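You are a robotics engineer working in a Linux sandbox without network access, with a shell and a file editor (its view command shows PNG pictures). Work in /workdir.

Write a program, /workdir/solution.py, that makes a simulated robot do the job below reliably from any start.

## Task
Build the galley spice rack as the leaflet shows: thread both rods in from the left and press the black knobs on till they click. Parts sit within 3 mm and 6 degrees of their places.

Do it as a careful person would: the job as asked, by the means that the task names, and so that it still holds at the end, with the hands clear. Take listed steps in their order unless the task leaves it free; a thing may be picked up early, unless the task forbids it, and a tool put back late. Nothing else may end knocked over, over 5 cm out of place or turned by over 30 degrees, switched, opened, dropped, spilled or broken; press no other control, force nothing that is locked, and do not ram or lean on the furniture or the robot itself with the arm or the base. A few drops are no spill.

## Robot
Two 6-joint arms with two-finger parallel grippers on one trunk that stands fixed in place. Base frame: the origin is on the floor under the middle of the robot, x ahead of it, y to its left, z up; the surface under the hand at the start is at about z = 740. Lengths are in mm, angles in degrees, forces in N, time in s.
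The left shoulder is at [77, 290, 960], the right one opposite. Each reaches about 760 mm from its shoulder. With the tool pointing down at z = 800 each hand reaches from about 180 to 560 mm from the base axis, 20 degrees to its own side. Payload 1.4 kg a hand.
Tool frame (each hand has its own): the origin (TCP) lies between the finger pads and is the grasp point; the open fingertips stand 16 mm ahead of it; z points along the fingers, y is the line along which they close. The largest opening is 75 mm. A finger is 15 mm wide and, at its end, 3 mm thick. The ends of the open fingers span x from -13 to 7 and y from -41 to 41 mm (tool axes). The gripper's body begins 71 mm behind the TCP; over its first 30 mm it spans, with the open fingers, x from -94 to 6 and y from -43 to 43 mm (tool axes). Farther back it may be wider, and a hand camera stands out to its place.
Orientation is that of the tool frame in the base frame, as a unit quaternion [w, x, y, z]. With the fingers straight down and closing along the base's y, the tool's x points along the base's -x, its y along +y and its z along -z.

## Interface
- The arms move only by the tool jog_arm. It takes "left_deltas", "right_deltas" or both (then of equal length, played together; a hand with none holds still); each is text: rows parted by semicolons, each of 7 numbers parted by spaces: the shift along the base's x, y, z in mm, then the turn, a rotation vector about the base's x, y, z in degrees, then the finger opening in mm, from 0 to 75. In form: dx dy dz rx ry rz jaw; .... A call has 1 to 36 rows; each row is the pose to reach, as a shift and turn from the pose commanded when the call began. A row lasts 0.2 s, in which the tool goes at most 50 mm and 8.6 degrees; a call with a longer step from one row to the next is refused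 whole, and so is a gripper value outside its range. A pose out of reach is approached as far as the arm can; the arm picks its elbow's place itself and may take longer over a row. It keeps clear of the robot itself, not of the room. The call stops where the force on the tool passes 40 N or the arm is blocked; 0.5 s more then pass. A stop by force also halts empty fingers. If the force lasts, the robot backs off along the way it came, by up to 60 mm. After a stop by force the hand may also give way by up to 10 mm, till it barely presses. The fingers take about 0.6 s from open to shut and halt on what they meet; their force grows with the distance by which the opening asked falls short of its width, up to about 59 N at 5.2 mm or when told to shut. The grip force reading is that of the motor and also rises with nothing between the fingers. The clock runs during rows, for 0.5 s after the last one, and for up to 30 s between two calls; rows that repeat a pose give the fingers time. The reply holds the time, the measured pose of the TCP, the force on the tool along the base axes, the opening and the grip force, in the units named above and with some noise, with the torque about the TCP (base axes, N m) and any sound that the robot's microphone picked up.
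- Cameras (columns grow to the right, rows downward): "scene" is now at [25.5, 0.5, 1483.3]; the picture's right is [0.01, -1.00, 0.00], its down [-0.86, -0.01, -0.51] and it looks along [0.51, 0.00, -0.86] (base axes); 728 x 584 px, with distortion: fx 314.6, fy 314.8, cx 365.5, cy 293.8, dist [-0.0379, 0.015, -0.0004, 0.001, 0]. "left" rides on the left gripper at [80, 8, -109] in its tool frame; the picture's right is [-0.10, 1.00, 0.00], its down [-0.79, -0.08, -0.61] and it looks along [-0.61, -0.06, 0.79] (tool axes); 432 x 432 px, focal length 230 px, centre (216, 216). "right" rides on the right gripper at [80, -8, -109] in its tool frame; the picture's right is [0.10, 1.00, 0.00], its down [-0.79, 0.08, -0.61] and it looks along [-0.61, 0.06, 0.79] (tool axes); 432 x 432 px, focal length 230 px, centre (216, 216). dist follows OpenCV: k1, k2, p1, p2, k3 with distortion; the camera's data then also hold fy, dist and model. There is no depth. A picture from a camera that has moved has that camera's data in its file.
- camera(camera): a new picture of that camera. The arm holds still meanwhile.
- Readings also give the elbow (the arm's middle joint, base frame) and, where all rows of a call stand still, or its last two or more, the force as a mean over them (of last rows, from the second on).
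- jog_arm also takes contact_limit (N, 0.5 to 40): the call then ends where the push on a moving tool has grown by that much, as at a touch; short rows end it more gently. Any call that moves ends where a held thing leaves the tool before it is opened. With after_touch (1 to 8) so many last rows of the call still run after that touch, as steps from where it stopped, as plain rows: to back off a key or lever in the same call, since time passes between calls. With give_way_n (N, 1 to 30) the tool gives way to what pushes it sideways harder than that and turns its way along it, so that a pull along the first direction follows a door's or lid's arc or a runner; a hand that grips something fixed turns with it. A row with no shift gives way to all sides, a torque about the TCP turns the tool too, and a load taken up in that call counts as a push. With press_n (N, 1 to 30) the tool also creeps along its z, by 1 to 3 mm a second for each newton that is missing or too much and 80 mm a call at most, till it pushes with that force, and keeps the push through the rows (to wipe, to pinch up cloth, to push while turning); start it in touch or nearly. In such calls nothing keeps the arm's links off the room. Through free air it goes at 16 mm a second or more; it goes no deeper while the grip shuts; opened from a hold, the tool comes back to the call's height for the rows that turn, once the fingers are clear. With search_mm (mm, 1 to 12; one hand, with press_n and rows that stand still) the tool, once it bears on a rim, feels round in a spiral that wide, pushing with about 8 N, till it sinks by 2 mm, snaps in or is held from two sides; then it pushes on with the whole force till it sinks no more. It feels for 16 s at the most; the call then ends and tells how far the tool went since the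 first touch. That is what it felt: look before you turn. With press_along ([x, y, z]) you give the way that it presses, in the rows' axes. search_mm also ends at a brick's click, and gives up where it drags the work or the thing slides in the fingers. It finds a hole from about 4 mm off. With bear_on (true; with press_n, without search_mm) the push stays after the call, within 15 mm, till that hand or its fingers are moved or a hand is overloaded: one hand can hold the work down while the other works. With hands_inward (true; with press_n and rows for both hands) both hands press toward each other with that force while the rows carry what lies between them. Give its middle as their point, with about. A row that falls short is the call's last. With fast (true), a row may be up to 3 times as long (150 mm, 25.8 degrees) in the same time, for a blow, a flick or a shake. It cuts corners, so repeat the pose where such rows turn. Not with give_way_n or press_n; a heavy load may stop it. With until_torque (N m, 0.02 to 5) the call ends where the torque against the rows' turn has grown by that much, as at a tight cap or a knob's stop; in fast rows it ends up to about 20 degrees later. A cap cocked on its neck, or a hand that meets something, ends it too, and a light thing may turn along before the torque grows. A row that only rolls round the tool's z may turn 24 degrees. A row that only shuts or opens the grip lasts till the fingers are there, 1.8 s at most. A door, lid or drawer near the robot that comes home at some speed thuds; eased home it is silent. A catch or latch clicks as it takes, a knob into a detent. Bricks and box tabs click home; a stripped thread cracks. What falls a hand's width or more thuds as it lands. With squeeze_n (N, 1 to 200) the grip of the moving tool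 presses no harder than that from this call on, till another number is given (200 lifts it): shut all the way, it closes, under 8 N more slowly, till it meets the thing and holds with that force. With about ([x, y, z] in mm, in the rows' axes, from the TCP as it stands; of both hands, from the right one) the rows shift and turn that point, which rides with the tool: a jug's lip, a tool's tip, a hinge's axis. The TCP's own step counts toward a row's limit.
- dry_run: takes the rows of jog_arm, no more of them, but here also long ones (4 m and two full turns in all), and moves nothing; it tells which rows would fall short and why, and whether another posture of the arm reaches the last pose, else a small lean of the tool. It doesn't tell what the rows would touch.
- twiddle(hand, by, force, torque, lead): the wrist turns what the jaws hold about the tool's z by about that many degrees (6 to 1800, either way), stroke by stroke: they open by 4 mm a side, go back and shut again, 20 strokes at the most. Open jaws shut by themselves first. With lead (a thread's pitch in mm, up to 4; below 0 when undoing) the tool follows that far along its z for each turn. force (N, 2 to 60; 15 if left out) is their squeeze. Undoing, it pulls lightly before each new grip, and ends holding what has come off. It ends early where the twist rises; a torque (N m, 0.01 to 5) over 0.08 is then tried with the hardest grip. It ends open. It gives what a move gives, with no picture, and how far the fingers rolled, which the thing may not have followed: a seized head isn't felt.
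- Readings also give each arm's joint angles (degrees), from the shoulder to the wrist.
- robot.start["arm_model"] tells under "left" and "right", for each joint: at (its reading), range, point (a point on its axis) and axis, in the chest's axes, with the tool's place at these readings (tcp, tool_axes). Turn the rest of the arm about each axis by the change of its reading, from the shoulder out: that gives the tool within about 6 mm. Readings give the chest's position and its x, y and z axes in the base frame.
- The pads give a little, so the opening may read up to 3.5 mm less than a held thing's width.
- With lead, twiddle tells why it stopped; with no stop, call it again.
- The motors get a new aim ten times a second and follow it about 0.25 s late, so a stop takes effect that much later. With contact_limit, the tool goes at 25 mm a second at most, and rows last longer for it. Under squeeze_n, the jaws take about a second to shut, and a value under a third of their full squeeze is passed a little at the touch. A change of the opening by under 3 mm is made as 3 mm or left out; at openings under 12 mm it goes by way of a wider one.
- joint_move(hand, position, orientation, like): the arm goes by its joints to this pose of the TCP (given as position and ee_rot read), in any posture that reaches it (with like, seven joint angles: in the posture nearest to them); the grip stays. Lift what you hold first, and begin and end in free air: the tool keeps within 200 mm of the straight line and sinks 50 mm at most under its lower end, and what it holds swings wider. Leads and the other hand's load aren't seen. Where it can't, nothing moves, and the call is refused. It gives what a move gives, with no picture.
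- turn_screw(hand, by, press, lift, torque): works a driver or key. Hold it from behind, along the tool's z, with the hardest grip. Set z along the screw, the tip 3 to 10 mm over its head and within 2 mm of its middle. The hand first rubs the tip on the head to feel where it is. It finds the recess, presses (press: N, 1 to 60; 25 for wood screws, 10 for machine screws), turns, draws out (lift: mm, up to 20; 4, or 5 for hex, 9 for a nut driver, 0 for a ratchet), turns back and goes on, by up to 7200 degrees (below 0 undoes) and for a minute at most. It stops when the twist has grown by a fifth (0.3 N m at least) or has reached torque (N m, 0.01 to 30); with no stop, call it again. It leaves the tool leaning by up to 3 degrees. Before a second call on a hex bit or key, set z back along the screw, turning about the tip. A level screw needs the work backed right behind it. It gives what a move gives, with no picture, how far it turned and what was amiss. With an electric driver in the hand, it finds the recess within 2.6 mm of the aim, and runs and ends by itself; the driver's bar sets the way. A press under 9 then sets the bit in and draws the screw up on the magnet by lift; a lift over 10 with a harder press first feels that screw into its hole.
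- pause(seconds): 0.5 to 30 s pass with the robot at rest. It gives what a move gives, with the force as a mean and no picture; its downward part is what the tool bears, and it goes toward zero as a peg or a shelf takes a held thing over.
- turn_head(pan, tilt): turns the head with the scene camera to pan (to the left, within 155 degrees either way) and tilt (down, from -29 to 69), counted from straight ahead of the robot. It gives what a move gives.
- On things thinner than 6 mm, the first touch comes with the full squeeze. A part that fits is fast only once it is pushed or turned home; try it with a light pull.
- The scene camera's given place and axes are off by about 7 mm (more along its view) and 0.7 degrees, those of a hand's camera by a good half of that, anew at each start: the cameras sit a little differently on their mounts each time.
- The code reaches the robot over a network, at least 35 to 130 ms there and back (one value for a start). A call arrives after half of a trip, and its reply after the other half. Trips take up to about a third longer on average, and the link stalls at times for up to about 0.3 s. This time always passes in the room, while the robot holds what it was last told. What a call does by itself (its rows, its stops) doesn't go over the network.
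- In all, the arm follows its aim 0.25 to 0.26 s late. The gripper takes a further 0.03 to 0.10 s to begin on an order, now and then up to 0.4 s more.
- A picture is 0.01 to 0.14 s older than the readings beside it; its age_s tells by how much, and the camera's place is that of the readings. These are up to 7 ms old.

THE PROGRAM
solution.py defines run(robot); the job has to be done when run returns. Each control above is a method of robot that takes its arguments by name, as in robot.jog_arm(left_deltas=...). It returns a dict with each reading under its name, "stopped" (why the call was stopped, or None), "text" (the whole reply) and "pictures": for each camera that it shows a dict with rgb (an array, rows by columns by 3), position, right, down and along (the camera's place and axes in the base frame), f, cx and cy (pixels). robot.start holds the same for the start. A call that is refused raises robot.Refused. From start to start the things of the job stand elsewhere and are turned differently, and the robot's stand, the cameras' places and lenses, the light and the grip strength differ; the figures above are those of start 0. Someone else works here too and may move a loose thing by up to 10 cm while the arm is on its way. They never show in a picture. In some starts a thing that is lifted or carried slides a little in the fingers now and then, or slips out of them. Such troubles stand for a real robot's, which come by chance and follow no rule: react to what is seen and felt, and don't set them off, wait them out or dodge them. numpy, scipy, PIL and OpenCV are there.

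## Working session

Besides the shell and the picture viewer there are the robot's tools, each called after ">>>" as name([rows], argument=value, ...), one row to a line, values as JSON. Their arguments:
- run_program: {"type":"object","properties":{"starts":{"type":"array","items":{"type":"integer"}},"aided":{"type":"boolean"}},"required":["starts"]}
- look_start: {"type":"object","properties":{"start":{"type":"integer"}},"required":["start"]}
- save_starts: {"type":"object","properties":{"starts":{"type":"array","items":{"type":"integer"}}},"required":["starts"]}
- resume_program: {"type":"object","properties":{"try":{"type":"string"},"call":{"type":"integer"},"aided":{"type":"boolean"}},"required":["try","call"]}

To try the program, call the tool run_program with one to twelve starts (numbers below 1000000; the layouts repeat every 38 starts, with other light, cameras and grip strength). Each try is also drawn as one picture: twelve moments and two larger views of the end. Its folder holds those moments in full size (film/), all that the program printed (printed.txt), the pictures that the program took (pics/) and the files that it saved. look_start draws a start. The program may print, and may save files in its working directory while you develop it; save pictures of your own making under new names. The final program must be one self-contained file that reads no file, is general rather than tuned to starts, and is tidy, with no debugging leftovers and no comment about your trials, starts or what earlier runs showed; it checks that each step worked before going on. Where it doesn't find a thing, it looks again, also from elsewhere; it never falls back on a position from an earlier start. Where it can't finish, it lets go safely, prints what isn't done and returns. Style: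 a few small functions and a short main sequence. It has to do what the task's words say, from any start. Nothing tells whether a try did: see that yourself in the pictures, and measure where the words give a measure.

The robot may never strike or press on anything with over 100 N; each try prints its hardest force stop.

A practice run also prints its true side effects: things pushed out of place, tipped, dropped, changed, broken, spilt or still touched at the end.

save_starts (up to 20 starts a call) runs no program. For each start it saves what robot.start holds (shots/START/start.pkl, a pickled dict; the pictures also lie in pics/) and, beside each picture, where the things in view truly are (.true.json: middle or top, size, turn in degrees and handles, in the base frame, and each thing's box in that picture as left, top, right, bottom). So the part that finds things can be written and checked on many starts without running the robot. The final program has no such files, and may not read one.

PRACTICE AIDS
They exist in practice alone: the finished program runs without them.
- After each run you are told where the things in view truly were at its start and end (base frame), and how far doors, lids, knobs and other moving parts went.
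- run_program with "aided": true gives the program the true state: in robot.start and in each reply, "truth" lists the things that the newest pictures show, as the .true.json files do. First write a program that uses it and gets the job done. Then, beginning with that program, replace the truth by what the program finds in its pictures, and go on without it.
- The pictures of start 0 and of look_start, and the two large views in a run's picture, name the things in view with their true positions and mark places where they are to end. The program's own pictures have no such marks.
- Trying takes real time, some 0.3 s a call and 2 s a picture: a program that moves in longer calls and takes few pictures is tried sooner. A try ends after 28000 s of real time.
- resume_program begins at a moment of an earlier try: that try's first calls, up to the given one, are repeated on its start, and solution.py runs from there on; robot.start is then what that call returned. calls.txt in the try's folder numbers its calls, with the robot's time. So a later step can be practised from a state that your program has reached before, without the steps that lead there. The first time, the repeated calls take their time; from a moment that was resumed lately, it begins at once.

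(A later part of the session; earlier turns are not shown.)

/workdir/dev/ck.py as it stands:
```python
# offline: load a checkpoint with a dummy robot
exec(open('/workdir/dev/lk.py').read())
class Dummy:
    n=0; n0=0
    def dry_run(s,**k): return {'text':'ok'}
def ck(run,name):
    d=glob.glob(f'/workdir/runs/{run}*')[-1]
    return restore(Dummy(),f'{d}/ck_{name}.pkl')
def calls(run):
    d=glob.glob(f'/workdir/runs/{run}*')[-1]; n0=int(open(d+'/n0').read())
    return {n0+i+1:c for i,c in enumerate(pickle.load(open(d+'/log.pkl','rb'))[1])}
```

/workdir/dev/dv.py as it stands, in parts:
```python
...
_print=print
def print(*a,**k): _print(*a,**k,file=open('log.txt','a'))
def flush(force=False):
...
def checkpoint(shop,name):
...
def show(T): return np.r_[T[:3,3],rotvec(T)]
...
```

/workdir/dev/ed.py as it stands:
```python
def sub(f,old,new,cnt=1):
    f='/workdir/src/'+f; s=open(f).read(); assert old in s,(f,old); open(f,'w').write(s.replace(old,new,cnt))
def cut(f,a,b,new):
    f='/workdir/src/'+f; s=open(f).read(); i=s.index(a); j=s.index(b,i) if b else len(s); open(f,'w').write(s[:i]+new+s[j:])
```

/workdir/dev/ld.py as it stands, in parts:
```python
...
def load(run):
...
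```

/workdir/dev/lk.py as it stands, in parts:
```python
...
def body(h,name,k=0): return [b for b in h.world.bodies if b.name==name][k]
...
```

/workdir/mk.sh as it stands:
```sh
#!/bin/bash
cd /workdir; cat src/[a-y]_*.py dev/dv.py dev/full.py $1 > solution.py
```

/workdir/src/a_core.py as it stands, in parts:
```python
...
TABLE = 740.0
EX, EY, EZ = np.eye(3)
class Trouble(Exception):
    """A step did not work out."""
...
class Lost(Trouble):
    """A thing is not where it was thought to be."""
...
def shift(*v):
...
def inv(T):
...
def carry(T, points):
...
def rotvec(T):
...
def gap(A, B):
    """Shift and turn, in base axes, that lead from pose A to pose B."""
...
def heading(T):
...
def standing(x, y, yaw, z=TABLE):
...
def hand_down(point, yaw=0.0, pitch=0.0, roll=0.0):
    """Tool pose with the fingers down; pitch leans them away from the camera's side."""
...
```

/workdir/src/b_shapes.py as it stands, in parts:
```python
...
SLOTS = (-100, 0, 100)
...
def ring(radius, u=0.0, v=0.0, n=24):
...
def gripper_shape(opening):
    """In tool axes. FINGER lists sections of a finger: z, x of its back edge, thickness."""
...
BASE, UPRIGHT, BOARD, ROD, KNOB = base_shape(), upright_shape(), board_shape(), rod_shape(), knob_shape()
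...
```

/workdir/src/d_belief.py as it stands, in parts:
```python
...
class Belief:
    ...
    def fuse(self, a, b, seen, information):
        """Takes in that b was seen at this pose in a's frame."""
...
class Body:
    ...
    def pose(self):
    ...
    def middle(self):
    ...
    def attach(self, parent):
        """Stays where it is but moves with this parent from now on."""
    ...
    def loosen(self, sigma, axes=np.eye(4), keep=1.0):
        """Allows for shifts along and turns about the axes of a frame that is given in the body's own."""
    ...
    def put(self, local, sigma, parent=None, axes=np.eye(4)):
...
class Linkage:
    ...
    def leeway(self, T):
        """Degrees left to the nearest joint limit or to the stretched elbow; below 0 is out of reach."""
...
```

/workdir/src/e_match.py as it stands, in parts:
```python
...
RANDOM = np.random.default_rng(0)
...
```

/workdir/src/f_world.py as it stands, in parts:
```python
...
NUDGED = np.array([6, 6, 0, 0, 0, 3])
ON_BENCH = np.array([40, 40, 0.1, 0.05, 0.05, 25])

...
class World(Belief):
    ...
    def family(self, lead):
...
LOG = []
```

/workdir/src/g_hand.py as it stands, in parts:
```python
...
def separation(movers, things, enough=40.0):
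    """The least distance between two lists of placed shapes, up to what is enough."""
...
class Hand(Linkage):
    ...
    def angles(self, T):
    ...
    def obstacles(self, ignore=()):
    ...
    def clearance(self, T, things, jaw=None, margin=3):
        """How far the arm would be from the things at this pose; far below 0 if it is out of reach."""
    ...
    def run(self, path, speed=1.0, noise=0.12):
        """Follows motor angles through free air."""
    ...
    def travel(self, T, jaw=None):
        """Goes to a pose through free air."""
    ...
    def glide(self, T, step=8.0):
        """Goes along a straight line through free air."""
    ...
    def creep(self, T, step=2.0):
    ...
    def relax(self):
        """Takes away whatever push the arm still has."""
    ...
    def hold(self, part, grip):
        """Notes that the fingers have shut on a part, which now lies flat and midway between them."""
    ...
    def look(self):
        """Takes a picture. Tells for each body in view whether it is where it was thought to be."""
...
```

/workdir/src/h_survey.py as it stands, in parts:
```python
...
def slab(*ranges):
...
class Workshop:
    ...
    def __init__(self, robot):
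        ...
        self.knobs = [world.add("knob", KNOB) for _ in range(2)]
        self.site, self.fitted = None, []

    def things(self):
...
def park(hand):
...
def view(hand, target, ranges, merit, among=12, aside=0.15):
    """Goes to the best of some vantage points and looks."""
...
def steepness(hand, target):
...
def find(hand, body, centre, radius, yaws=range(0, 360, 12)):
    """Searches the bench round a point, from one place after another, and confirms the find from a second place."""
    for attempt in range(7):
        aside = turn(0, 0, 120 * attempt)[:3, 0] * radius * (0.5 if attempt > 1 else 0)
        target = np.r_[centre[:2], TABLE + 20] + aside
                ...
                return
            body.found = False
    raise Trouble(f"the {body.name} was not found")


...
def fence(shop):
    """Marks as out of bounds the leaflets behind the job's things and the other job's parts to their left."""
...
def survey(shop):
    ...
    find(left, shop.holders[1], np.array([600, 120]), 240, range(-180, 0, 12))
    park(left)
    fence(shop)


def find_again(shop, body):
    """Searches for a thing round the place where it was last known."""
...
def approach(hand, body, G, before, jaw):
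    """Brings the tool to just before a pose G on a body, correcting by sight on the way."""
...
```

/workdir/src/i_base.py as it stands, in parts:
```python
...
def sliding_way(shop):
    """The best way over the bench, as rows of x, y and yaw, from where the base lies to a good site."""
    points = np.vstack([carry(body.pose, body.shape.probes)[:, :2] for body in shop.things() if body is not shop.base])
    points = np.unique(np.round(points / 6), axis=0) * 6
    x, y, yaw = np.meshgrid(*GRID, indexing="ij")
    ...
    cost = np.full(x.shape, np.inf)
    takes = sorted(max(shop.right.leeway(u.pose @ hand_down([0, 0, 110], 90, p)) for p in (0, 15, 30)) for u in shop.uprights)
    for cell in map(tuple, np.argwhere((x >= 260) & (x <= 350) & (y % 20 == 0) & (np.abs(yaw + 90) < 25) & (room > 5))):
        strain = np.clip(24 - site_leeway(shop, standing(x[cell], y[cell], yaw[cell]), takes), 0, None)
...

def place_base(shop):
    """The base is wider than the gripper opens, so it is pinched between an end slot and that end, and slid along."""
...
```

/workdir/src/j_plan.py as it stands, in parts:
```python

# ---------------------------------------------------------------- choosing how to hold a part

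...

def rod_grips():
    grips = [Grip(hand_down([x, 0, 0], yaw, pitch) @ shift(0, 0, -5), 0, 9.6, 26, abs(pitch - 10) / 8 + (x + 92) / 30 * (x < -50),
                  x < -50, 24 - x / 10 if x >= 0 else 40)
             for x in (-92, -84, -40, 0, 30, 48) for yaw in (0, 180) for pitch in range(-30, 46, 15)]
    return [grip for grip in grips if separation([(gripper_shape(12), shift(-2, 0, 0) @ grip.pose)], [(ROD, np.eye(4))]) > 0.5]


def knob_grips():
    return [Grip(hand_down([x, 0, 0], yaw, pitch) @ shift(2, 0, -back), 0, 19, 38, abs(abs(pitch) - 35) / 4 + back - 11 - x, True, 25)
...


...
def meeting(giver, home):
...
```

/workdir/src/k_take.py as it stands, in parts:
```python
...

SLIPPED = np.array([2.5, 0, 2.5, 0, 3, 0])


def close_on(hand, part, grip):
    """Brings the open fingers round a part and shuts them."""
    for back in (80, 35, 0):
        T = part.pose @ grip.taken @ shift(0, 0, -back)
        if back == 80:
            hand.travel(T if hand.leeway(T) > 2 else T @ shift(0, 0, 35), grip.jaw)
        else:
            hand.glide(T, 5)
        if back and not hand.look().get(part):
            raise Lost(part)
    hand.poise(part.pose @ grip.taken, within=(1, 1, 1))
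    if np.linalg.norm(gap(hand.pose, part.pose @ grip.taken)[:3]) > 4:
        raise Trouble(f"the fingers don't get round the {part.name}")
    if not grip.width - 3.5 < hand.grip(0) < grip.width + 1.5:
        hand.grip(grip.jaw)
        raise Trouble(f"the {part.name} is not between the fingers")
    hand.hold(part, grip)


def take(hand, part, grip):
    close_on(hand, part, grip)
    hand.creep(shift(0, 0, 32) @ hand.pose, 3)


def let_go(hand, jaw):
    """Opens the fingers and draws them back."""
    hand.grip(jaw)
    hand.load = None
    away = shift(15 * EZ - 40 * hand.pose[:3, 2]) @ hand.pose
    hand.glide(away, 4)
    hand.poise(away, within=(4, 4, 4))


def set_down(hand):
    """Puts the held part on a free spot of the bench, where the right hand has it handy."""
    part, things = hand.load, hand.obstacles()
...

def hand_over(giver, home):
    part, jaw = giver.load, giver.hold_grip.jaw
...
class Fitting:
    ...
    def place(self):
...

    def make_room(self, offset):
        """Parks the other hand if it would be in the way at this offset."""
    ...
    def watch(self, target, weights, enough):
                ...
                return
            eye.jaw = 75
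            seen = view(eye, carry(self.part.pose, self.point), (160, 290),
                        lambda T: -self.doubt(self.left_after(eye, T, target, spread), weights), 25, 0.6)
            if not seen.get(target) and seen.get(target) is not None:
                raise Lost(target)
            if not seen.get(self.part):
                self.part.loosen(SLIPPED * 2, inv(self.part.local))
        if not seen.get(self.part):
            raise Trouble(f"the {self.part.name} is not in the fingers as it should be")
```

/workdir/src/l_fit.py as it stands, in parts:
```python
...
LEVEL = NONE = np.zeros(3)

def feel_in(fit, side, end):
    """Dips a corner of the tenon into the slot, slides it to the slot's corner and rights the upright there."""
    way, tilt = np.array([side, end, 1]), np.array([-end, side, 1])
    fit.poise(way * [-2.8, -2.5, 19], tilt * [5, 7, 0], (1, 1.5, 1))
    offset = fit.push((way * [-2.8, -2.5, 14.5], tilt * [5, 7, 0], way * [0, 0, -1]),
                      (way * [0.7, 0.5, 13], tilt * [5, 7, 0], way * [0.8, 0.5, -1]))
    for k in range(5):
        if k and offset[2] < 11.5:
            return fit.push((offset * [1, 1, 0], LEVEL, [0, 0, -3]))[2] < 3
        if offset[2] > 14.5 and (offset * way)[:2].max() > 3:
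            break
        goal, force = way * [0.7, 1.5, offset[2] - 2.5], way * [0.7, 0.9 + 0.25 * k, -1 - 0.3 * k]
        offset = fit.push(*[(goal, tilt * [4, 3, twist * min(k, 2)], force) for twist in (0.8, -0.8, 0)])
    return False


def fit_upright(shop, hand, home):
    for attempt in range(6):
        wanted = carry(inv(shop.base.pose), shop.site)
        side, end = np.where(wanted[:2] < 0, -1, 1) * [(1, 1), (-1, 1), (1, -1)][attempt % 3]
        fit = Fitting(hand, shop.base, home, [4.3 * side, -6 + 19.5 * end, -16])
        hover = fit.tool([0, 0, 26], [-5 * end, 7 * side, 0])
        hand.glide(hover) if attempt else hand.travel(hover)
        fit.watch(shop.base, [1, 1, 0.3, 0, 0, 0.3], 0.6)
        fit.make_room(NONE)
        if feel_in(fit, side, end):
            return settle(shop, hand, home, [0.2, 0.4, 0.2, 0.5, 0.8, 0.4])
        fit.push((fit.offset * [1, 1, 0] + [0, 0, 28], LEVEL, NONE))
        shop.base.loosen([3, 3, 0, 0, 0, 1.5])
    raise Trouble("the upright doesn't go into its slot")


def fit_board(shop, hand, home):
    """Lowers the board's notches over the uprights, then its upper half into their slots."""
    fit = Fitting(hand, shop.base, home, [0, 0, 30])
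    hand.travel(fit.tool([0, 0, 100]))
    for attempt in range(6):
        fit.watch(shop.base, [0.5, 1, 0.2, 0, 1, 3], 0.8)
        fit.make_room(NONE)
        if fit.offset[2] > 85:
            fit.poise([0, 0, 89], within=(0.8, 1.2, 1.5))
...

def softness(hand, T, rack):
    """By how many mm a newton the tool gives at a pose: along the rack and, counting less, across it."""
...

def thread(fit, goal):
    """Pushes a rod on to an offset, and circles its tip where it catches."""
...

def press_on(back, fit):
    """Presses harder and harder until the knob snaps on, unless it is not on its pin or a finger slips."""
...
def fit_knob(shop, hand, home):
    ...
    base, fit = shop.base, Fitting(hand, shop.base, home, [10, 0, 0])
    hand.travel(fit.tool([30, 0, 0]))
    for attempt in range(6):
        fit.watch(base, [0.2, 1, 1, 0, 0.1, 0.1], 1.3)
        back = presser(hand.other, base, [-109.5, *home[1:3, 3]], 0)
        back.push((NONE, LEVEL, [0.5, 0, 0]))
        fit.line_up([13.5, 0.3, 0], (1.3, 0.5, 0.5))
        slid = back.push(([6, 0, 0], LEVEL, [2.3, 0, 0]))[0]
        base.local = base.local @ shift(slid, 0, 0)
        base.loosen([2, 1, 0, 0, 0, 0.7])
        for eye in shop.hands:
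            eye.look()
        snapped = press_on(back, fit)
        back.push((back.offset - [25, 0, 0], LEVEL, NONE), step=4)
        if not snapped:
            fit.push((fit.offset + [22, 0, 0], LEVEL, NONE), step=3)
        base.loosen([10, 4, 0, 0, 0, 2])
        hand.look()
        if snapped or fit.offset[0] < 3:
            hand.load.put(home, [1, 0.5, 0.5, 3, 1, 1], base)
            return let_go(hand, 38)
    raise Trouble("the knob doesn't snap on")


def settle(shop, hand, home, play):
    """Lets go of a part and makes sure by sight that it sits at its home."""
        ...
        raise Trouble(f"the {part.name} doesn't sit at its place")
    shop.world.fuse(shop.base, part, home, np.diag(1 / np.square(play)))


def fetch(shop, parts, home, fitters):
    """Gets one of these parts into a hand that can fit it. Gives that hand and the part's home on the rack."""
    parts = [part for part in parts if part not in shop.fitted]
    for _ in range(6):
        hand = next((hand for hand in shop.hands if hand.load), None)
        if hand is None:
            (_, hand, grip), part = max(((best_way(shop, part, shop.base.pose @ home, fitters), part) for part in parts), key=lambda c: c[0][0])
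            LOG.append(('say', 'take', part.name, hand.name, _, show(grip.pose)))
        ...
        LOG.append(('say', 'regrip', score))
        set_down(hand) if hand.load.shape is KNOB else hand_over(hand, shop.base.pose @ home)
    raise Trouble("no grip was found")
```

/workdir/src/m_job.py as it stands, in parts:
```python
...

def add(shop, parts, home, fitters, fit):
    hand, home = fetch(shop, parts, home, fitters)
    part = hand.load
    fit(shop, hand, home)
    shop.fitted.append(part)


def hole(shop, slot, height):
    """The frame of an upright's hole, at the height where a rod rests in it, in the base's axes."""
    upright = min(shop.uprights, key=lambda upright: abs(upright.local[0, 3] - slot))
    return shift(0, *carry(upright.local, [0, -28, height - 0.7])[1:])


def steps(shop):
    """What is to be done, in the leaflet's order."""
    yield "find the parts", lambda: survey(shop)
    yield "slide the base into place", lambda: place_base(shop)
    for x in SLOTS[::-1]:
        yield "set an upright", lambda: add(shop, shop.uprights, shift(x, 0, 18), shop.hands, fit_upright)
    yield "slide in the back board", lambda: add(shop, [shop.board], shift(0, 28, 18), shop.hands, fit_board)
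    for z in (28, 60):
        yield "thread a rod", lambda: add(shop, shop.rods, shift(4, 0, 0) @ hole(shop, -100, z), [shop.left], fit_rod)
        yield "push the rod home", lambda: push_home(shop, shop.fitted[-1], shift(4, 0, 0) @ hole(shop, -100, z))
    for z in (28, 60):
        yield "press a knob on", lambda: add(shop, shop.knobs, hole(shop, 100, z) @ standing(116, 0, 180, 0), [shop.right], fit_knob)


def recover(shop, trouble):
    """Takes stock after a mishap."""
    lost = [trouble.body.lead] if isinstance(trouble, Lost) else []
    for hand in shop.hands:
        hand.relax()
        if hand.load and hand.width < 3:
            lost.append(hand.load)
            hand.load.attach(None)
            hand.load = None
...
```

```bash
cd /workdir; python3 - <<'E'
exec(open('dev/ed.py').read())
cut('j_plan.py','def rod_grips():','def knob_grips():','''def rod_grips():
    poses = [(x, hand_down([x, 0, 0], yaw, pitch) @ shift(0, 0, -5))
             for x in (-92, -84, -40, 0, 30, 48) for yaw in (0, 180) for pitch in range(-45, 46, 15)]
    return [Grip(G, 0, 9.6, 26, abs(G[0, 2]) * 7 + (x == -84), x < -50, (24 - x / 10 if x >= 0 else 45) + 20 * G[0, 2])
            for x, G in poses if separation([(gripper_shape(12), shift(-2, 0, 0) @ G)], [(ROD, np.eye(4))]) > 0.5]


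''')
# ---- base
cut('i_base.py','    points = np.vstack([carry(body.pose','    points = np.unique','''    others = [body for body in shop.things() if body.lead is not shop.base and not isinstance(body.parent, Hand)]
    points = np.vstack([carry(body.pose, body.shape.probes)[:, :2] for body in others])
''')
sub('i_base.py','''    takes = sorted(max(shop.right.leeway(u.pose @ hand_down([0, 0, 110], 90, p)) for p in (0, 15, 30)) for u in shop.uprights)
''','''    takes = sorted(max(shop.right.leeway(u.pose @ hand_down([0, 0, 110], 90, p)) for p in (0, 15, 30)) for u in shop.uprights)
''')
cut('i_base.py','def place_base(shop):',None,'''def pinches(shop):
    """The base is wider than the gripper opens: it is pinched between an end slot and that end, or by an upright in it."""
    if shop.fitted:
        return [(upright.local @ hand_down([0, -6, 82], yaw, pitch), 9, 28)
                for pitch in (0, 20) for upright in shop.fitted[:3] for yaw in (90, -90)]
    return [(hand_down([x, -6, 21], yaw, pitch), 13.5, 19.5) for pitch in (0, 20) for x in (-111.2, 111.2) for yaw in (90, -90)]


def slide(shop, poses):
    """Slides the base through as many of these poses as one hand can reach."""
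    base = shop.base

    def reach(hand, G, width, jaw):
        near, far = hand.obstacles([base]), hand.obstacles(shop.world.family(base))
        if hand.load or min(hand.clearance(shift(0, 0, z) @ base.pose @ G, near, jaw, 6) for z in (0, 40)) < 1:
            return 0
        return len(list(itertools.takewhile(lambda P: hand.clearance(P @ G, far, width, 6) > 4, poses)))
    count, hand, G, width, jaw = max(((reach(hand, *pinch), hand, *pinch) for pinch in pinches(shop) for hand in shop.hands),
                                     key=lambda c: c[0])
    LOG.append(('say', 'slide', len(poses), count, hand.name, G[:3, 3], show(base.pose), show(poses[-1])))
    if count < min(3, len(poses)):
        return False
    park(hand.other)
    approach(hand, base, G, shift(0, 0, 17), jaw)
    if hand.creep(base.pose @ G)[2] > -5 and width - 4 < hand.grip(0) < width + 2:
        base.attach(hand)
        hand.load = base
        hand.run([hand.angles(P @ G) for P in poses[:count]], 0.4)
        hand.poise(poses[count - 1] @ G, within=(3, 3, 3))
        hand.creep(shift(0, 0, TABLE - poses[0][2, 3]) @ hand.goal)
        hand.load = None
        base.attach(None)
        base.put(standing(*base.pose[:2, 3], heading(base.pose)), [3, 4, 0.1, 0.05, 0.05, 3])
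    hand.grip(jaw)
    hand.creep(shift(0, 0, 45) @ hand.pose, 4)
    if not hand.look().get(base):
        raise Lost(base)
    return True


def astray(shop):
    """How far the farther end of the base is from where it should be."""
    ends = [[-118, 0, 0], [118, 0, 0]]
    return np.inf if shop.site is None else np.linalg.norm(carry(shop.base.pose, ends) - carry(shop.site, ends), axis=1).max()


def place_base(shop):
    """Brings the base, with what is built on it, to where both hands can work on it, as near as it will go."""
    for attempt in range(7 if astray(shop) > 28 else 0):
        way = sliding_way(shop)
        shop.site = standing(*way[-1])
        if astray(shop) < 12 + 2 * attempt or not slide(shop, [standing(*row, TABLE + (2 if shop.fitted else 4)) for row in way]):
            return
''')
# ---- take
cut('k_take.py','def close_on(hand, part, grip):','def set_down(hand):','''def close_on(hand, part, grip):
    """Brings the open fingers round a part and shuts them."""
    for back in (80, 35, 0):
        T = part.pose @ grip.taken @ shift(0, 0, -back)
        if back == 80:
            hand.travel(T if hand.leeway(T) > 2 else T @ shift(0, 0, 35), grip.jaw)
        else:
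            hand.glide(T, 5)
        if back and not hand.look().get(part) and part is not hand.other.load:
            raise Lost(part)
    hand.poise(part.pose @ grip.taken, within=(1, 1, 1))
    arrived = np.linalg.norm(gap(hand.pose, part.pose @ grip.taken)[:3]) < 4
    if not (arrived and grip.width - 3.5 < hand.grip(0) < grip.width + 1.5):
        let_go(hand, grip.jaw)
        raise Lost(part)
    hand.hold(part, grip)


def take(hand, part, grip):
    close_on(hand, part, grip)
    hand.creep(shift(0, 0, 32) @ hand.pose, 3)


def let_go(hand, jaw):
    """Opens the fingers and draws them back, as far as the arm can."""
    hand.load = None
    hand.grip(jaw)
    ways = [shift(up * EZ - back * hand.pose[:3, 2]) @ hand.pose for up, back in ((15, 40), (0, 40), (35, 10), (0, 20))]
    away = max(ways, key=lambda T: min(hand.leeway(T), 3))
    for _ in range(2):
        if np.linalg.norm(gap(hand.pose, away)[:3]) > 6:
            hand.creep(away, 4)


''')
cut('k_take.py','def hand_over(giver, home):','# ------','''def regrip(giver, home):
    """Passes the held part to the other hand, or else puts it down to be taken anew."""
    part, jaw = giver.load, giver.hold_grip.jaw
    T, grip = (None, None) if part.shape is KNOB else meeting(giver, home)
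    if grip is None:
        return set_down(giver)
    park(giver.other)
    giver.travel(T)
    part.loosen(SLIPPED, inv(part.local))
    close_on(giver.other, part, grip)
    let_go(giver, jaw + 10)
    park(giver)


''')
sub('k_take.py','''            eye.jaw = 75
            seen = view(eye, carry(self.part.pose, self.point), (160, 290),
                        lambda T: -self.doubt(self.left_after(eye, T, target, spread), weights), 25, 0.6)
''','''            eye.jaw = 75
            try:
                seen = view(eye, carry(self.part.pose, self.point), (160, 290),
                            lambda T: -self.doubt(self.left_after(eye, T, target, spread), weights), 25, 0.6)
            except NoWay:
                return
''')
sub('k_take.py','''            raise Trouble(f"the {self.part.name} is not in the fingers as it should be")''','''            raise Lost(self.part)''')
# ---- fit
cut('l_fit.py','def feel_in(','def softness(','''def feel_in(fit, side, end):
    """Dips a corner of the tenon into the slot, slides it to the slot's corner and rights the upright there."""
    way, tilt = np.array([side, end, 1]), np.array([-end, side, 1])
    fit.poise(way * [-2.8, -2.5, 19], tilt * [5, 7, 0], (1, 1.5, 1))
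    offset = fit.push((way * [-2.8, -2.5, 14.5], tilt * [5, 7, 0], way * [0, 0, -1]),
                      (way * [0.7, 0.5, 13], tilt * [5, 7, 0], way * [0.8, 0.5, -1]))
    for k in range(7):
        if k and offset[2] < 11.5:
            return fit.push((offset * [1, 1, 0], LEVEL, [0, 0, -3]))[2] < 3
        if offset[2] > 14.5 and (offset * way)[:2].max() > 3:
            break
        goal, force = way * [0.7, 1.5, offset[2] - 2.5], way * [0.7 + 0.1 * k, 0.9 + 0.25 * k, -1 - 0.3 * k]
        offset = fit.push(*[(goal, tilt * [4, 3, twist * min(k, 2.5)], force) for twist in (0.8, -0.8, 0)])
    return False


def fit_upright(shop, hand, home):
    """Feeling for the slot drags the base a little, so it is done toward where the base should be."""
    wanted = carry(inv(shop.base.pose) @ shop.site, home[:3, 3]) - home[:3, 3]
    side, end = np.sign(wanted[:2] + RANDOM.normal(0, 8, 2))
    fit = Fitting(hand, shop.base, home, [4.3 * side, -6 + 19.5 * end, -16])
    hand.travel(fit.tool([0, 0, 26], [-5 * end, 7 * side, 0]))
    fit.watch(shop.base, [1, 1, 0.3, 0, 0, 0.3], 0.6)
    fit.make_room(NONE)
    if not feel_in(fit, side, end):
        fit.give_up(fit.offset * [1, 1, 0] + [0, 0, 34], "the upright doesn't go into its slot")
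    settle(shop, hand, home, [0.2, 0.4, 0.2, 0.5, 0.8, 0.4])


def fit_board(shop, hand, home):
    """Lowers the board's notches over the uprights, then its upper half into their slots."""
    fit = Fitting(hand, shop.base, home, [0, 0, 30])
    hand.travel(fit.tool([0, 0, 100]))
    fit.watch(shop.base, [0.5, 1, 0.2, 0, 1, 3], 0.8)
    fit.make_room(NONE)
    fit.poise([0, 0, 89], within=(0.8, 1.2, 1.5))
    if fit.push(([0, 0, 76], LEVEL, NONE), step=2.5)[2] < 81:
        hand.glide(fit.tool([0, 0, 52]), 4)
        for aside in (0, 1.2, -1.2):
            fit.poise([0, aside, 47], within=(1.2, 0.5, 1.5))
            if fit.push(([0, aside, 32], LEVEL, NONE))[2] < 36:
                if fit.push((fit.offset * [1, 1, 0], LEVEL, NONE), step=2.5)[2] > 1.5:
                    fit.push(*[(fit.offset * [1, 1, 0], [twist, twist, 0], [0, 0, -4]) for twist in (1, -1, 0)])
                if fit.offset[2] < 2.5:
                    return settle(shop, hand, home, [0.4, 0.4, 0.2, 0.5, 0.2, 0.2])
            fit.push((fit.offset * [1, 1, 0] + [0, 0, 48], LEVEL, NONE), step=2.5)
    fit.give_up(fit.offset * [1, 1, 0] + [0, 0, 104], "the back board doesn't go into its slots")


''')
cut('l_fit.py','def thread(fit, goal):','def press_on(','''def advance(fit, offset):
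    """Pushes a rod on. The rack slides along if the rod catches, so a look tells whether it got there."""
    fit.push((offset, LEVEL, NONE), step=2.5)
    fit.rack.loosen([3, 1.5, 0, 0, 0, 1])
    fit.hand.other.look()
    LOG.append(('say', 'advance', np.array(offset), fit.offset))
    return fit.offset[0] > offset[0] - 5.5


def thread(fit, x):
    """Takes the pin into a hole at whose rim the shaft would catch at offset x, and tries spot after spot for the shaft."""
    fit.poise([x - 17, 0, 0.7], within=(2, 0.8, 0.8))
    if advance(fit, [x - 2, 0, 0.7]):
        for y, z in [(0, 0), (0, 0), *ring(1.2, n=5), *ring(2.2, n=7)]:
            fit.poise([x - 3, y, z + 0.7], within=(1.5, 0.5, 0.5))
            if advance(fit, [x + 10, y, z + 0.7]):
                return True
    return False


def fit_rod(shop, hand, home):
    """Threads a rod through two uprights, which is as far as the fingers on its shaft allow."""
    base, rod, fit = shop.base, hand.load, Fitting(hand, shop.base, home, [113.5, 0, 0])
    hand.travel(fit.tool([-240, 0, 0]))
    fit.watch(base, [0.1, 1, 1, 0, 1, 1], 1.8)
    view(hand.other, carry(base.pose, [50, 0, 40]), (220, 320), lambda T: -T[1, 3])
    fit.make_room([-78, 0, 0])
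    if not (thread(fit, -210.5) and advance(fit, [-128, 0, 0.7]) and thread(fit, -110.5) and advance(fit, [-76, 0, 0.4])):
        fit.give_up([-245, 0, 0], "the rod doesn't go through the uprights")
    rod.put(shift(fit.offset[0], 0, 0) @ home, [3, 0.5, 0.5, 0, 0.3, 0.3], base)
    shop.fitted.append(rod)
    let_go(hand, 30)


def push_home(shop, rod, home):
    """Pushes a threaded rod's head up to the first upright."""
    hand = shop.left
    fit = presser(hand, shop.base, carry(home, [-113.5, 0, 0]), rod.local[0, 3] - home[0, 3])
    for _ in range(4):
        fit.push(([1, 0, 0], LEVEL, NONE), step=2.5)
        rod.put(shift(fit.offset[0], 0, 0) @ home, [3, 0.5, 0.5, 0, 0.3, 0.3], shop.base)
        shop.base.loosen([5, 2, 0, 0, 0, 1.5])
        hand.look()
        LOG.append(('say', 'rod at', fit.offset, rod.local[:3, 3]))
        if fit.offset[0] > -2.5:
            rod.put(home, [1, 0.4, 0.4, 0, 0.2, 0.2], shop.base)
            fit.push(([-25, 0, 0], LEVEL, NONE), step=4)
            return
    fit.give_up(fit.offset - [25, 0, 0], "the rod doesn't go home")


''')
cut('l_fit.py','''    hand.travel(fit.tool([30, 0, 0]))
    for attempt in range(6):''','def settle(','''    hand.travel(fit.tool([30, 0, 0]))
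    fit.watch(base, [0.2, 1, 1, 0, 0.1, 0.1], 1.3)
    back = presser(hand.other, base, [-109.5, *home[1:3, 3]], 0)
    back.push((NONE, LEVEL, [0.5, 0, 0]))
    fit.line_up([13.5, 0.3, 0], (1.3, 0.5, 0.5))
    slid = back.push(([6, 0, 0], LEVEL, [2.3, 0, 0]))[0]
    base.local = base.local @ shift(slid, 0, 0)
    base.loosen([2, 1, 0, 0, 0, 0.7])
    for eye in shop.hands:
        eye.look()
    snapped = press_on(back, fit)
    back.push((back.offset - [25, 0, 0], LEVEL, NONE), step=4)
    if not snapped:
        fit.push((fit.offset + [22, 0, 0], LEVEL, NONE), step=3)
    base.loosen([10, 4, 0, 0, 0, 2])
    hand.look()
    if not snapped and fit.offset[0] > 3:
        raise Trouble("the knob doesn't snap on")
    hand.load.put(home, [1, 0.5, 0.5, 3, 1, 1], base)
    shop.fitted.append(hand.load)
    let_go(hand, 38)


''')
sub('l_fit.py','''    shop.world.fuse(shop.base, part, home, np.diag(1 / np.square(play)))
''','''    shop.world.fuse(shop.base, part, home, np.diag(1 / np.square(play)))
    shop.fitted.append(part)
''')
sub('l_fit.py','''        set_down(hand) if hand.load.shape is KNOB else hand_over(hand, shop.base.pose @ home)''','''        regrip(hand, shop.base.pose @ home)''')
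sub('k_take.py','''    def make_room(self, offset):''','''    def give_up(self, offset, why):
        """Draws back to an offset; the rack may have moved meanwhile."""
        self.push((offset, LEVEL, NONE), step=3)
        self.rack.loosen([3, 3, 0, 0, 0, 1.5])
        raise Trouble(why)

    def make_room(self, offset):''')
cut('m_job.py','def add(shop',None,'''def add(shop, parts, home, fitters, fit):
    place_base(shop)
    fit(shop, *fetch(shop, parts, home, fitters))


def hole(shop, slot, height):
    """The frame of an upright's hole, at the height where a rod rests in it, in the base's axes."""
    upright = min(shop.uprights, key=lambda upright: abs(upright.local[0, 3] - slot))
    return shift(0, *carry(upright.local, [0, -28, height - 0.7])[1:])


def steps(shop):
    """What is to be done, in the leaflet's order: a name, whether it is done, and how to do it."""
    def has(count):
        return lambda: len(shop.fitted) >= count
    yield "find the parts", lambda: shop.surveyed, lambda: survey(shop)
    for k, x in enumerate(SLOTS[::-1]):
        yield "set an upright", has(1 + k), lambda: add(shop, shop.uprights, shift(x, 0, 18), shop.hands, fit_upright)
    yield "slide in the back board", has(4), lambda: add(shop, [shop.board], shift(0, 28, 18), shop.hands, fit_board)
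    for k, z in enumerate((28, 60)):
        yield "thread a rod", has(5 + k), lambda: add(shop, shop.rods, shift(4, 0, 0) @ hole(shop, -100, z), [shop.left], fit_rod)
        yield ("push the rod home", lambda: shop.fitted[4 + k].local[0, 3] > 2,
               lambda: push_home(shop, shop.fitted[4 + k], shift(4, 0, 0) @ hole(shop, -100, z)))
    for k, z in enumerate((28, 60)):
        yield "press a knob on", has(7 + k), lambda: add(shop, shop.knobs, hole(shop, 100, z) @ standing(116, 0, 180, 0), [shop.right], fit_knob)


def recover(shop, trouble):
    """Takes stock after a mishap."""
    for hand in shop.hands:
        if hand.force.any():
            hand.relax()
    if isinstance(trouble, Lost):
        find_again(shop, trouble.body)
''')
sub('h_survey.py','self.site, self.fitted = None, []','self.surveyed, self.site, self.fitted = False, None, []')
sub('h_survey.py','''    park(left)
    fence(shop)
''','''    park(left)
    fence(shop)
    shop.surveyed = True
''')
E
grep -n "def find_again" -A14 src/h_survey.py
```

```text
119:def find_again(shop, body):
120-    """Searches for a thing round the place where it was last known."""
121-    centre, body.found = body.middle, False
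122-    hand = max(shop.hands, key=lambda hand: centre[1] * hand.side - 1000 * bool(hand.load))
123-    park(hand.other)
124-    shop.world.fixtures.append(slab(*[(c - 220, c + 220) for c in centre[:2]], (600, TABLE + 110)))
125-    try:
126-        find(hand, body, centre, 170)
127-    finally:
128-        fence(shop)
129-
130-
131-def approach(hand, body, G, before, jaw):
132-    """Brings the tool to just before a pose G on a body, correcting by sight on the way."""
133-    far = moved(np.eye(4), step_of(before) * 2)
```

```bash
cd /workdir; python3 - <<'E'
exec(open('dev/ed.py').read())
cut('h_survey.py','def find_again(shop, body):','def approach(','''def sighted(hand, body):
    """Looks from above at the place where a body should be."""
    return body.located and view(hand, body.middle, (260, 340), steepness(hand, body.middle)).get(body)


def find_again(shop, body):
    """Looks for a thing where it should be, then for what it stood on, then for itself all round that place."""
    if isinstance(body.parent, Hand):
        return body.loosen(SLIPPED * 3, inv(body.local))
    hand = max(shop.hands, key=lambda hand: body.middle[1] * hand.side - 1000 * bool(hand.load))
    park(hand.other)
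    shop.world.fixtures.append(slab(*[(c - 220, c + 220) for c in body.middle[:2]], (600, TABLE + 110)))
    try:
        for thing in dict.fromkeys([body.lead, body]):
            if not (sighted(hand, thing) or sighted(hand, thing)):
                thing.attach(None)
                find(hand, thing, thing.middle, 170)
    finally:
        fence(shop)


''')
sub('h_survey.py','''    for attempt in range(7):
        aside =''','''    last, body.found = body.pose, False
    for attempt in range(7):
        aside =''')
sub('h_survey.py','''            body.found = False
    raise Trouble(f"the {body.name} was not found")''','''        body.local, body.found = last, False
    raise Trouble(f"the {body.name} was not found")''')
sub('k_take.py','SLIPPED = np.array([2.5, 0, 2.5, 0, 3, 0])\n\n\n','')
sub('f_world.py','ON_BENCH =','SLIPPED = np.array([2.5, 0, 2.5, 0, 3, 0])\nON_BENCH =')
sub('l_fit.py','''    parts = [part for part in parts if part not in shop.fitted]
''','''    parts = [part for part in parts if part not in shop.fitted]
    for part in parts:
        if not part.located:
            raise Lost(part)
''')
E
cat > dev/full.py <<'E'

def st(h,tag,ref,body=None,point=None):
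    flush(); b=body or h.load; T=inv(ref)@b.pose
    print(tag,h.robot.n,'part',np.r_[carry(T,[0,0,0] if point is None else point),rotvec(T)].round(1),'F',h.reply[h.name+'_wrist_force'],'w',h.width)
def tr(shop):
    o=shop.left.robot.camera(camera='scene').get('truth')
    if o: print('  T',[(t['name'][-4:],[int(v) for v in t['centre']]) for t in o if any(k in t['name'] for k in ('end knob','guard','base','rack ')) and t['centre'][0]<345])
def play(shop,last=99):
    said=[]
    try:
        for k,(name,done,step) in enumerate(steps(shop)):
            if k>last: return
            trouble=None
            for attempt in range(9):
                if done(): break
                if attempt==8: said.append('GAVE UP'); return
                try:
                    if trouble: recover(shop,trouble)
                    trouble=None; step()
                    if done(): checkpoint(shop,str(k))
                except Trouble as t:
                    trouble=t; flush(); print(f"!! {k} {name} @{shop.left.robot.n}: {t}"); said.append(f"{k}@{shop.left.robot.n}:{str(t)[4:34]}"); checkpoint(shop,f'{k}x{attempt}')
        for hand in shop.hands: park(hand)
        said.append('ALL DONE')
    finally: _print('; '.join(said),shop.left.robot.n)
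E
cat > /tmp/a.py <<'E'
exec(open('/workdir/dev/ck.py').read())
shop=ck('064_start4','1'); base=shop.base
way=sliding_way(shop); print(way); poses=[standing(*row, TABLE + 4) for row in way]
for G,w,j in pinches(shop):
    for hand in shop.hands:
        things=hand.obstacles([base])
        print(hand.name,G[:3,3],[round(hand.clearance(P@G,things,14,6)) for P in [shift(0,0,0)@base.pose]+poses],round(hand.leeway(poses[-1]@G)))
E
python3 /tmp/a.py; ./mk.sh dev/e19.py; cat dev/e19.py
```

```text
[[304.72 -69.51 -97.12]
 [290.   -60.   -90.  ]]
left [-111.2   -6.    21. ] [5, 9, -2] 55
right [-111.2   -6.    21. ] [5, 9, -4] 43
left [-111.2   -6.    21. ] [-99, -99, -99] -3
right [-111.2   -6.    21. ] [-99, -99, -99] 2
left [111.2  -6.   21. ] [-99, -99, -99] -99
right [111.2  -6.   21. ] [-1, -1, -3] 47
left [111.2  -6.   21. ] [-99, -99, 9] 12
right [111.2  -6.   21. ] [-99, -99, -99] -25
left [-111.2   -6.    21. ] [1, -1, -17] 50
right [-111.2   -6.    21. ] [0, -4, -19] 59
left [-111.2   -6.    21. ] [-99, -99, -99] -13
right [-111.2   -6.    21. ] [-99, -99, -99] -7
left [111.2  -6.   21. ] [-22, -22, -21] 24
right [111.2  -6.   21. ] [-15, -16, -17] 29
left [111.2  -6.   21. ] [-99, -99, -99] -99
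right [111.2  -6.   21. ] [-99, -99, -99] -34
def main(robot):
    LOUD[:]=[0]; shop=Workshop(robot); play(shop); tr(shop)
```

```bash
cd /workdir; python3 - <<'E'
exec(open('dev/ed.py').read())
sub('i_base.py','''    return [(hand_down([x, -6, 21], yaw, pitch), 13.5, 19.5) for pitch in (0, 20) for x in (-111.2, 111.2) for yaw in (90, -90)]''','''    return [(hand_down([x, -6, 21], yaw, pitch) @ shift(4, 0, 0), 13.5, 19.5)
            for pitch in (0, -15, 20) for x in (-111.2, 111.2) for yaw in (90, -90)]''')
sub('i_base.py','for pitch in (0, 20) for upright','for pitch in (0, -15, 20) for upright')
E
python3 /tmp/a.py | grep -v '\-99, -99'; ./mk.sh dev/e19.py
```

```text
[[304.72 -69.51 -97.12]
 [290.   -60.   -90.  ]]
left [-111.2  -10.    21. ] [5, 9, -6] 56
right [-111.2  -10.    21. ] [5, 9, -8] 44
right [111.2 -10.   21. ] [-5, -5, -7] 46
left [-111.2    -9.86   22.04] [5, 9, 9] 40
right [-111.2    -9.86   22.04] [5, 9, 9] 28
right [-111.2    -2.14   22.04] [5, 9, -15] 7
right [111.2   -9.86  22.04] [5, 9, 9] 47
left [111.2   -2.14  22.04] [-16, -16, -17] 15
left [-111.2    -9.76   19.63] [-2, -2, -20] 50
right [-111.2    -9.76   19.63] [-2, -3, -23] 58
left [111.2   -9.76  19.63] [-26, -26, -25] 25
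right [111.2   -9.76  19.63] [-19, -19, -21] 28
```

>>> run_program(starts=[1,2,3,4], aided=true)

```text
start 1: the program ran to its end; ended at 298 s after 146 calls; force stops 0; side effects: sr upright2 is still touched; picture: runs/065_start1/film.png
truly, at the start (base frame, mm): spice rack base middle [413.0, -89.0, 749.0], turned 73.0 degrees; rack upright middle [420.0, 261.0, 797.0], turned -97.0 degrees; rack upright middle [413.0, 209.0, 797.0], turned -97.0 degrees; rack upright middle [407.0, 158.0, 797.0], turned -97.0 degrees; rack back board middle [551.0, 167.0, 788.0], turned -111.0 degrees; guard rail rod middle [549.0, -252.0, 761.0], turned -97.0 degrees; guard rail rod middle [597.0, -258.0, 761.0], turned -97.0 degrees; rail end knob middle [406.0, -278.0, 750.0], turned 90.0 degrees; rail end knob middle [465.0, -295.0, 750.0], turned 70.0 degrees; upright holder middle [407.0, 210.0, 751.0], turned -97.0 degrees; back board holder middle [551.0, 167.0, 752.0], turned -111.0 degrees; rail rest middle [574.0, -252.0, 751.0], turned -97.0 degrees; power outlet middle [515.0, 330.0, 760.0], turned -90.0 degrees; battery gauge middle [430.0, 390.0, 759.0], turned -90.0 degrees; charging outlet middle [515.0, 400.0, 760.0], turned -90.0 degrees; dimmer knob middle [590.0, 330.0, 750.0], turned -90.0 degrees
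truly, at the end (base frame, mm): spice rack base middle [295.0, -19.0, 749.0], turned -91.0 degrees; rack upright middle [420.0, 261.0, 797.0], turned -97.0 degrees; rack upright middle [415.0, 209.0, 828.0], turned -97.0 degrees; rack upright middle [407.0, 158.0, 797.0], turned -97.0 degrees; rack back board middle [551.0, 167.0, 788.0], turned -111.0 degrees; guard rail rod middle [549.0, -252.0, 761.0], turned -97.0 degrees; guard rail rod middle [597.0, -258.0, 761.0], turned -97.0 degrees; rail end knob middle [406.0, -278.0, 750.0], turned 90.0 degrees; rail end knob middle [465.0, -295.0, 750.0], turned 70.0 degrees; upright holder middle [407.0, 210.0, 751.0], turned -97.0 degrees; back board holder middle [551.0, 167.0, 752.0], turned -111.0 degrees; power outlet middle [515.0, 330.0, 760.0], turned -90.0 degrees; battery gauge middle [430.0, 390.0, 759.0], turned -90.0 degrees; charging outlet middle [515.0, 400.0, 760.0], turned -90.0 degrees; dimmer knob middle [590.0, 330.0, 750.0], turned -90.0 degrees; dimmer unit middle [590.0, 400.0, 762.0], turned -90.0 degrees
1@145:se is beyond the left arm's re; 1@145:se is beyond the left arm's re; 1@145:se is beyond the left arm's re; 1@145:se is beyond the left arm's re; 1@145:se is beyond the left arm's re; 1@145:se is beyond the left arm's re; 1@145:se is beyond the left arm's re; 1@145:se is beyond the left arm's re; GAVE UP 145

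start 2: the program ran to its end; ended at 894 s after 416 calls; force stops 0; side effects: none; picture: runs/065_start2/film.png
truly, at the start (base frame, mm): spice rack base middle [447.0, -133.0, 749.0], turned 174.0 degrees; rack upright middle [479.0, 189.0, 797.0], turned -81.0 degrees; rack upright middle [487.0, 138.0, 797.0], turned -81.0 degrees; rack upright middle [496.0, 87.0, 797.0], turned -81.0 degrees; rack back board middle [691.0, 105.0, 788.0], turned -80.0 degrees; guard rail rod middle [645.0, -228.0, 761.0], turned -105.0 degrees; guard rail rod middle [691.0, -240.0, 761.0], turned -105.0 degrees; rail end knob middle [430.0, -229.0, 750.0], turned 53.0 degrees; rail end knob middle [443.0, -320.0, 750.0], turned 81.0 degrees; battery gauge middle [530.0, 340.0, 759.0], turned -90.0 degrees; switch panel middle [570.0, 535.0, 765.0], turned -90.0 degrees; charging outlet middle [615.0, 350.0, 760.0], turned -90.0 degrees; upright holder middle [480.0, 137.0, 751.0], turned -81.0 degrees; power outlet middle [615.0, 280.0, 760.0], turned -90.0 degrees; rail rest middle [668.0, -231.0, 751.0], turned -105.0 degrees
truly, at the end (base frame, mm): spice rack base middle [269.0, -3.0, 749.0], turned -87.0 degrees; rack upright middle [276.0, -103.0, 792.0], turned -87.0 degrees; rack upright middle [270.0, -3.0, 792.0], turned -87.0 degrees; rack upright middle [264.0, 96.0, 793.0], turned -87.0 degrees; rack back board middle [298.0, -2.0, 801.0], turned -87.0 degrees; guard rail rod middle [242.0, -8.0, 785.0], turned -176.0 degrees; guard rail rod middle [690.0, -240.0, 761.0], turned 165.0 degrees; rail end knob middle [430.0, -229.0, 750.0], turned 53.0 degrees; rail end knob middle [443.0, -320.0, 750.0], turned 81.0 degrees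; battery gauge middle [530.0, 340.0, 759.0], turned -90.0 degrees; upright holder middle [482.0, 120.0, 751.0], turned -80.0 degrees; switch panel middle [570.0, 535.0, 765.0], turned -90.0 degrees
1@147:upright doesn't go into its sl; 1@147:se is beyond the left arm's re; 4@272:back board doesn't go into its; 7@401:se is beyond the left arm's re; 7@403:se is beyond the right arm's r; 7@405:se is beyond the left arm's re; 7@407:se is beyond the left arm's re; 7@409:se is beyond the left arm's re; 7@411:se is beyond the right arm's r; 7@413:se is beyond the left arm's re; 7@415:se is beyond the right arm's r; GAVE UP 415

start 3: the program ran to its end; ended at 906 s after 433 calls; force stops 0; side effects: none; picture: runs/065_start3/film.png
truly, at the start (base frame, mm): spice rack base middle [538.0, -142.0, 749.0], turned 68.0 degrees; rack upright middle [423.0, 166.0, 797.0], turned -70.0 degrees; rack upright middle [441.0, 117.0, 797.0], turned -70.0 degrees; rack upright middle [458.0, 68.0, 797.0], turned -70.0 degrees; rack back board middle [667.0, 127.0, 788.0], turned -118.0 degrees; guard rail rod middle [675.0, -271.0, 761.0], turned -94.0 degrees; guard rail rod middle [723.0, -275.0, 761.0], turned -94.0 degrees; rail end knob middle [433.0, -302.0, 750.0], turned 122.0 degrees; rail end knob middle [564.0, -328.0, 750.0], turned 106.0 degrees; battery gauge middle [530.0, 340.0, 759.0], turned -90.0 degrees; switch panel middle [570.0, 535.0, 765.0], turned -90.0 degrees; charging outlet middle [615.0, 350.0, 760.0], turned -90.0 degrees; rail rest middle [699.0, -270.0, 751.0], turned -94.0 degrees; upright holder middle [434.0, 115.0, 751.0], turned -70.0 degrees; power outlet middle [615.0, 280.0, 760.0], turned -90.0 degrees
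truly, at the end (base frame, mm): spice rack base middle [267.0, 7.0, 749.0], turned -87.0 degrees; rack upright middle [268.0, 7.0, 792.0], turned -87.0 degrees; rack upright middle [273.0, -93.0, 792.0], turned -87.0 degrees; rack upright middle [263.0, 106.0, 793.0], turned -87.0 degrees; rack back board middle [296.0, 8.0, 801.0], turned -87.0 degrees; guard rail rod middle [240.0, 2.0, 785.0], turned -177.0 degrees; guard rail rod middle [723.0, -275.0, 761.0], turned -5.0 degrees; rail end knob middle [433.0, -302.0, 750.0], turned 122.0 degrees; rail end knob middle [564.0, -328.0, 750.0], turned 106.0 degrees; battery gauge middle [530.0, 340.0, 759.0], turned -90.0 degrees; upright holder middle [435.0, 107.0, 751.0], turned -71.0 degrees; switch panel middle [570.0, 535.0, 765.0], turned -90.0 degrees
1@165:se is beyond the left arm's re; 1@178:upright doesn't go into its sl; 1@191:upright doesn't go into its sl; 3@286:upright doesn't go into its sl; 7@418:se is beyond the left arm's re; 7@420:se is beyond the right arm's r; 7@422:se is beyond the right arm's r; 7@424:se is beyond the right arm's r; 7@426:se is beyond the right arm's r; 7@428:se is beyond the left arm's re; 7@430:se is beyond the left arm's re; 7@432:se is beyond the right arm's r; GAVE UP 432

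start 4: the program ran to its end; ended at 1269 s after 598 calls; force stops 0; side effects: none; picture: runs/065_start4/film.png
truly, at the start (base frame, mm): spice rack base middle [395.0, -49.0, 749.0], turned 103.0 degrees; rack upright middle [363.0, 219.0, 797.0], turned -90.0 degrees; rack upright middle [363.0, 167.0, 797.0], turned -90.0 degrees; rack upright middle [363.0, 115.0, 797.0], turned -90.0 degrees; rack back board middle [553.0, 44.0, 788.0], turned -76.0 degrees; guard rail rod middle [549.0, -234.0, 761.0], turned -96.0 degrees; guard rail rod middle [597.0, -238.0, 761.0], turned -96.0 degrees; rail end knob middle [493.0, -171.0, 750.0], turned 126.0 degrees; rail end knob middle [448.0, -276.0, 750.0], turned 115.0 degrees; battery gauge middle [430.0, 390.0, 759.0], turned -90.0 degrees; charging outlet middle [515.0, 400.0, 760.0], turned -90.0 degrees; switch panel middle [470.0, 585.0, 765.0], turned -90.0 degrees; power outlet middle [515.0, 330.0, 760.0], turned -90.0 degrees; rail rest middle [573.0, -233.0, 751.0], turned -96.0 degrees; upright holder middle [356.0, 167.0, 751.0], turned -90.0 degrees; dimmer unit middle [590.0, 400.0, 762.0], turned -90.0 degrees
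truly, at the end (base frame, mm): spice rack base middle [284.0, -74.0, 749.0], turned -88.0 degrees; rack upright middle [281.0, 25.0, 793.0], turned -88.0 degrees; rack upright middle [285.0, -74.0, 792.0], turned -88.0 degrees; rack upright middle [289.0, -174.0, 793.0], turned -88.0 degrees; rack back board middle [313.0, -73.0, 801.0], turned -88.0 degrees; guard rail rod middle [257.0, -78.0, 785.0], turned -178.0 degrees; guard rail rod middle [257.0, -78.0, 817.0], turned -178.0 degrees; rail end knob middle [261.0, -190.0, 817.0], turned -180.0 degrees; rail end knob middle [261.0, -191.0, 785.0], turned -178.0 degrees; battery gauge middle [430.0, 390.0, 759.0], turned -90.0 degrees; upright holder middle [357.0, 170.0, 751.0], turned -90.0 degrees; charging outlet middle [515.0, 400.0, 760.0], turned -90.0 degrees; power outlet middle [515.0, 330.0, 760.0], turned -90.0 degrees; switch panel middle [470.0, 585.0, 765.0], turned -90.0 degrees; dimmer unit middle [590.0, 400.0, 762.0], turned -90.0 degrees; dimmer knob middle [590.0, 330.0, 750.0], turned -90.0 degrees
1@84:base is not where it was; 7@369:rod is not where it was; ALL DONE 597
```

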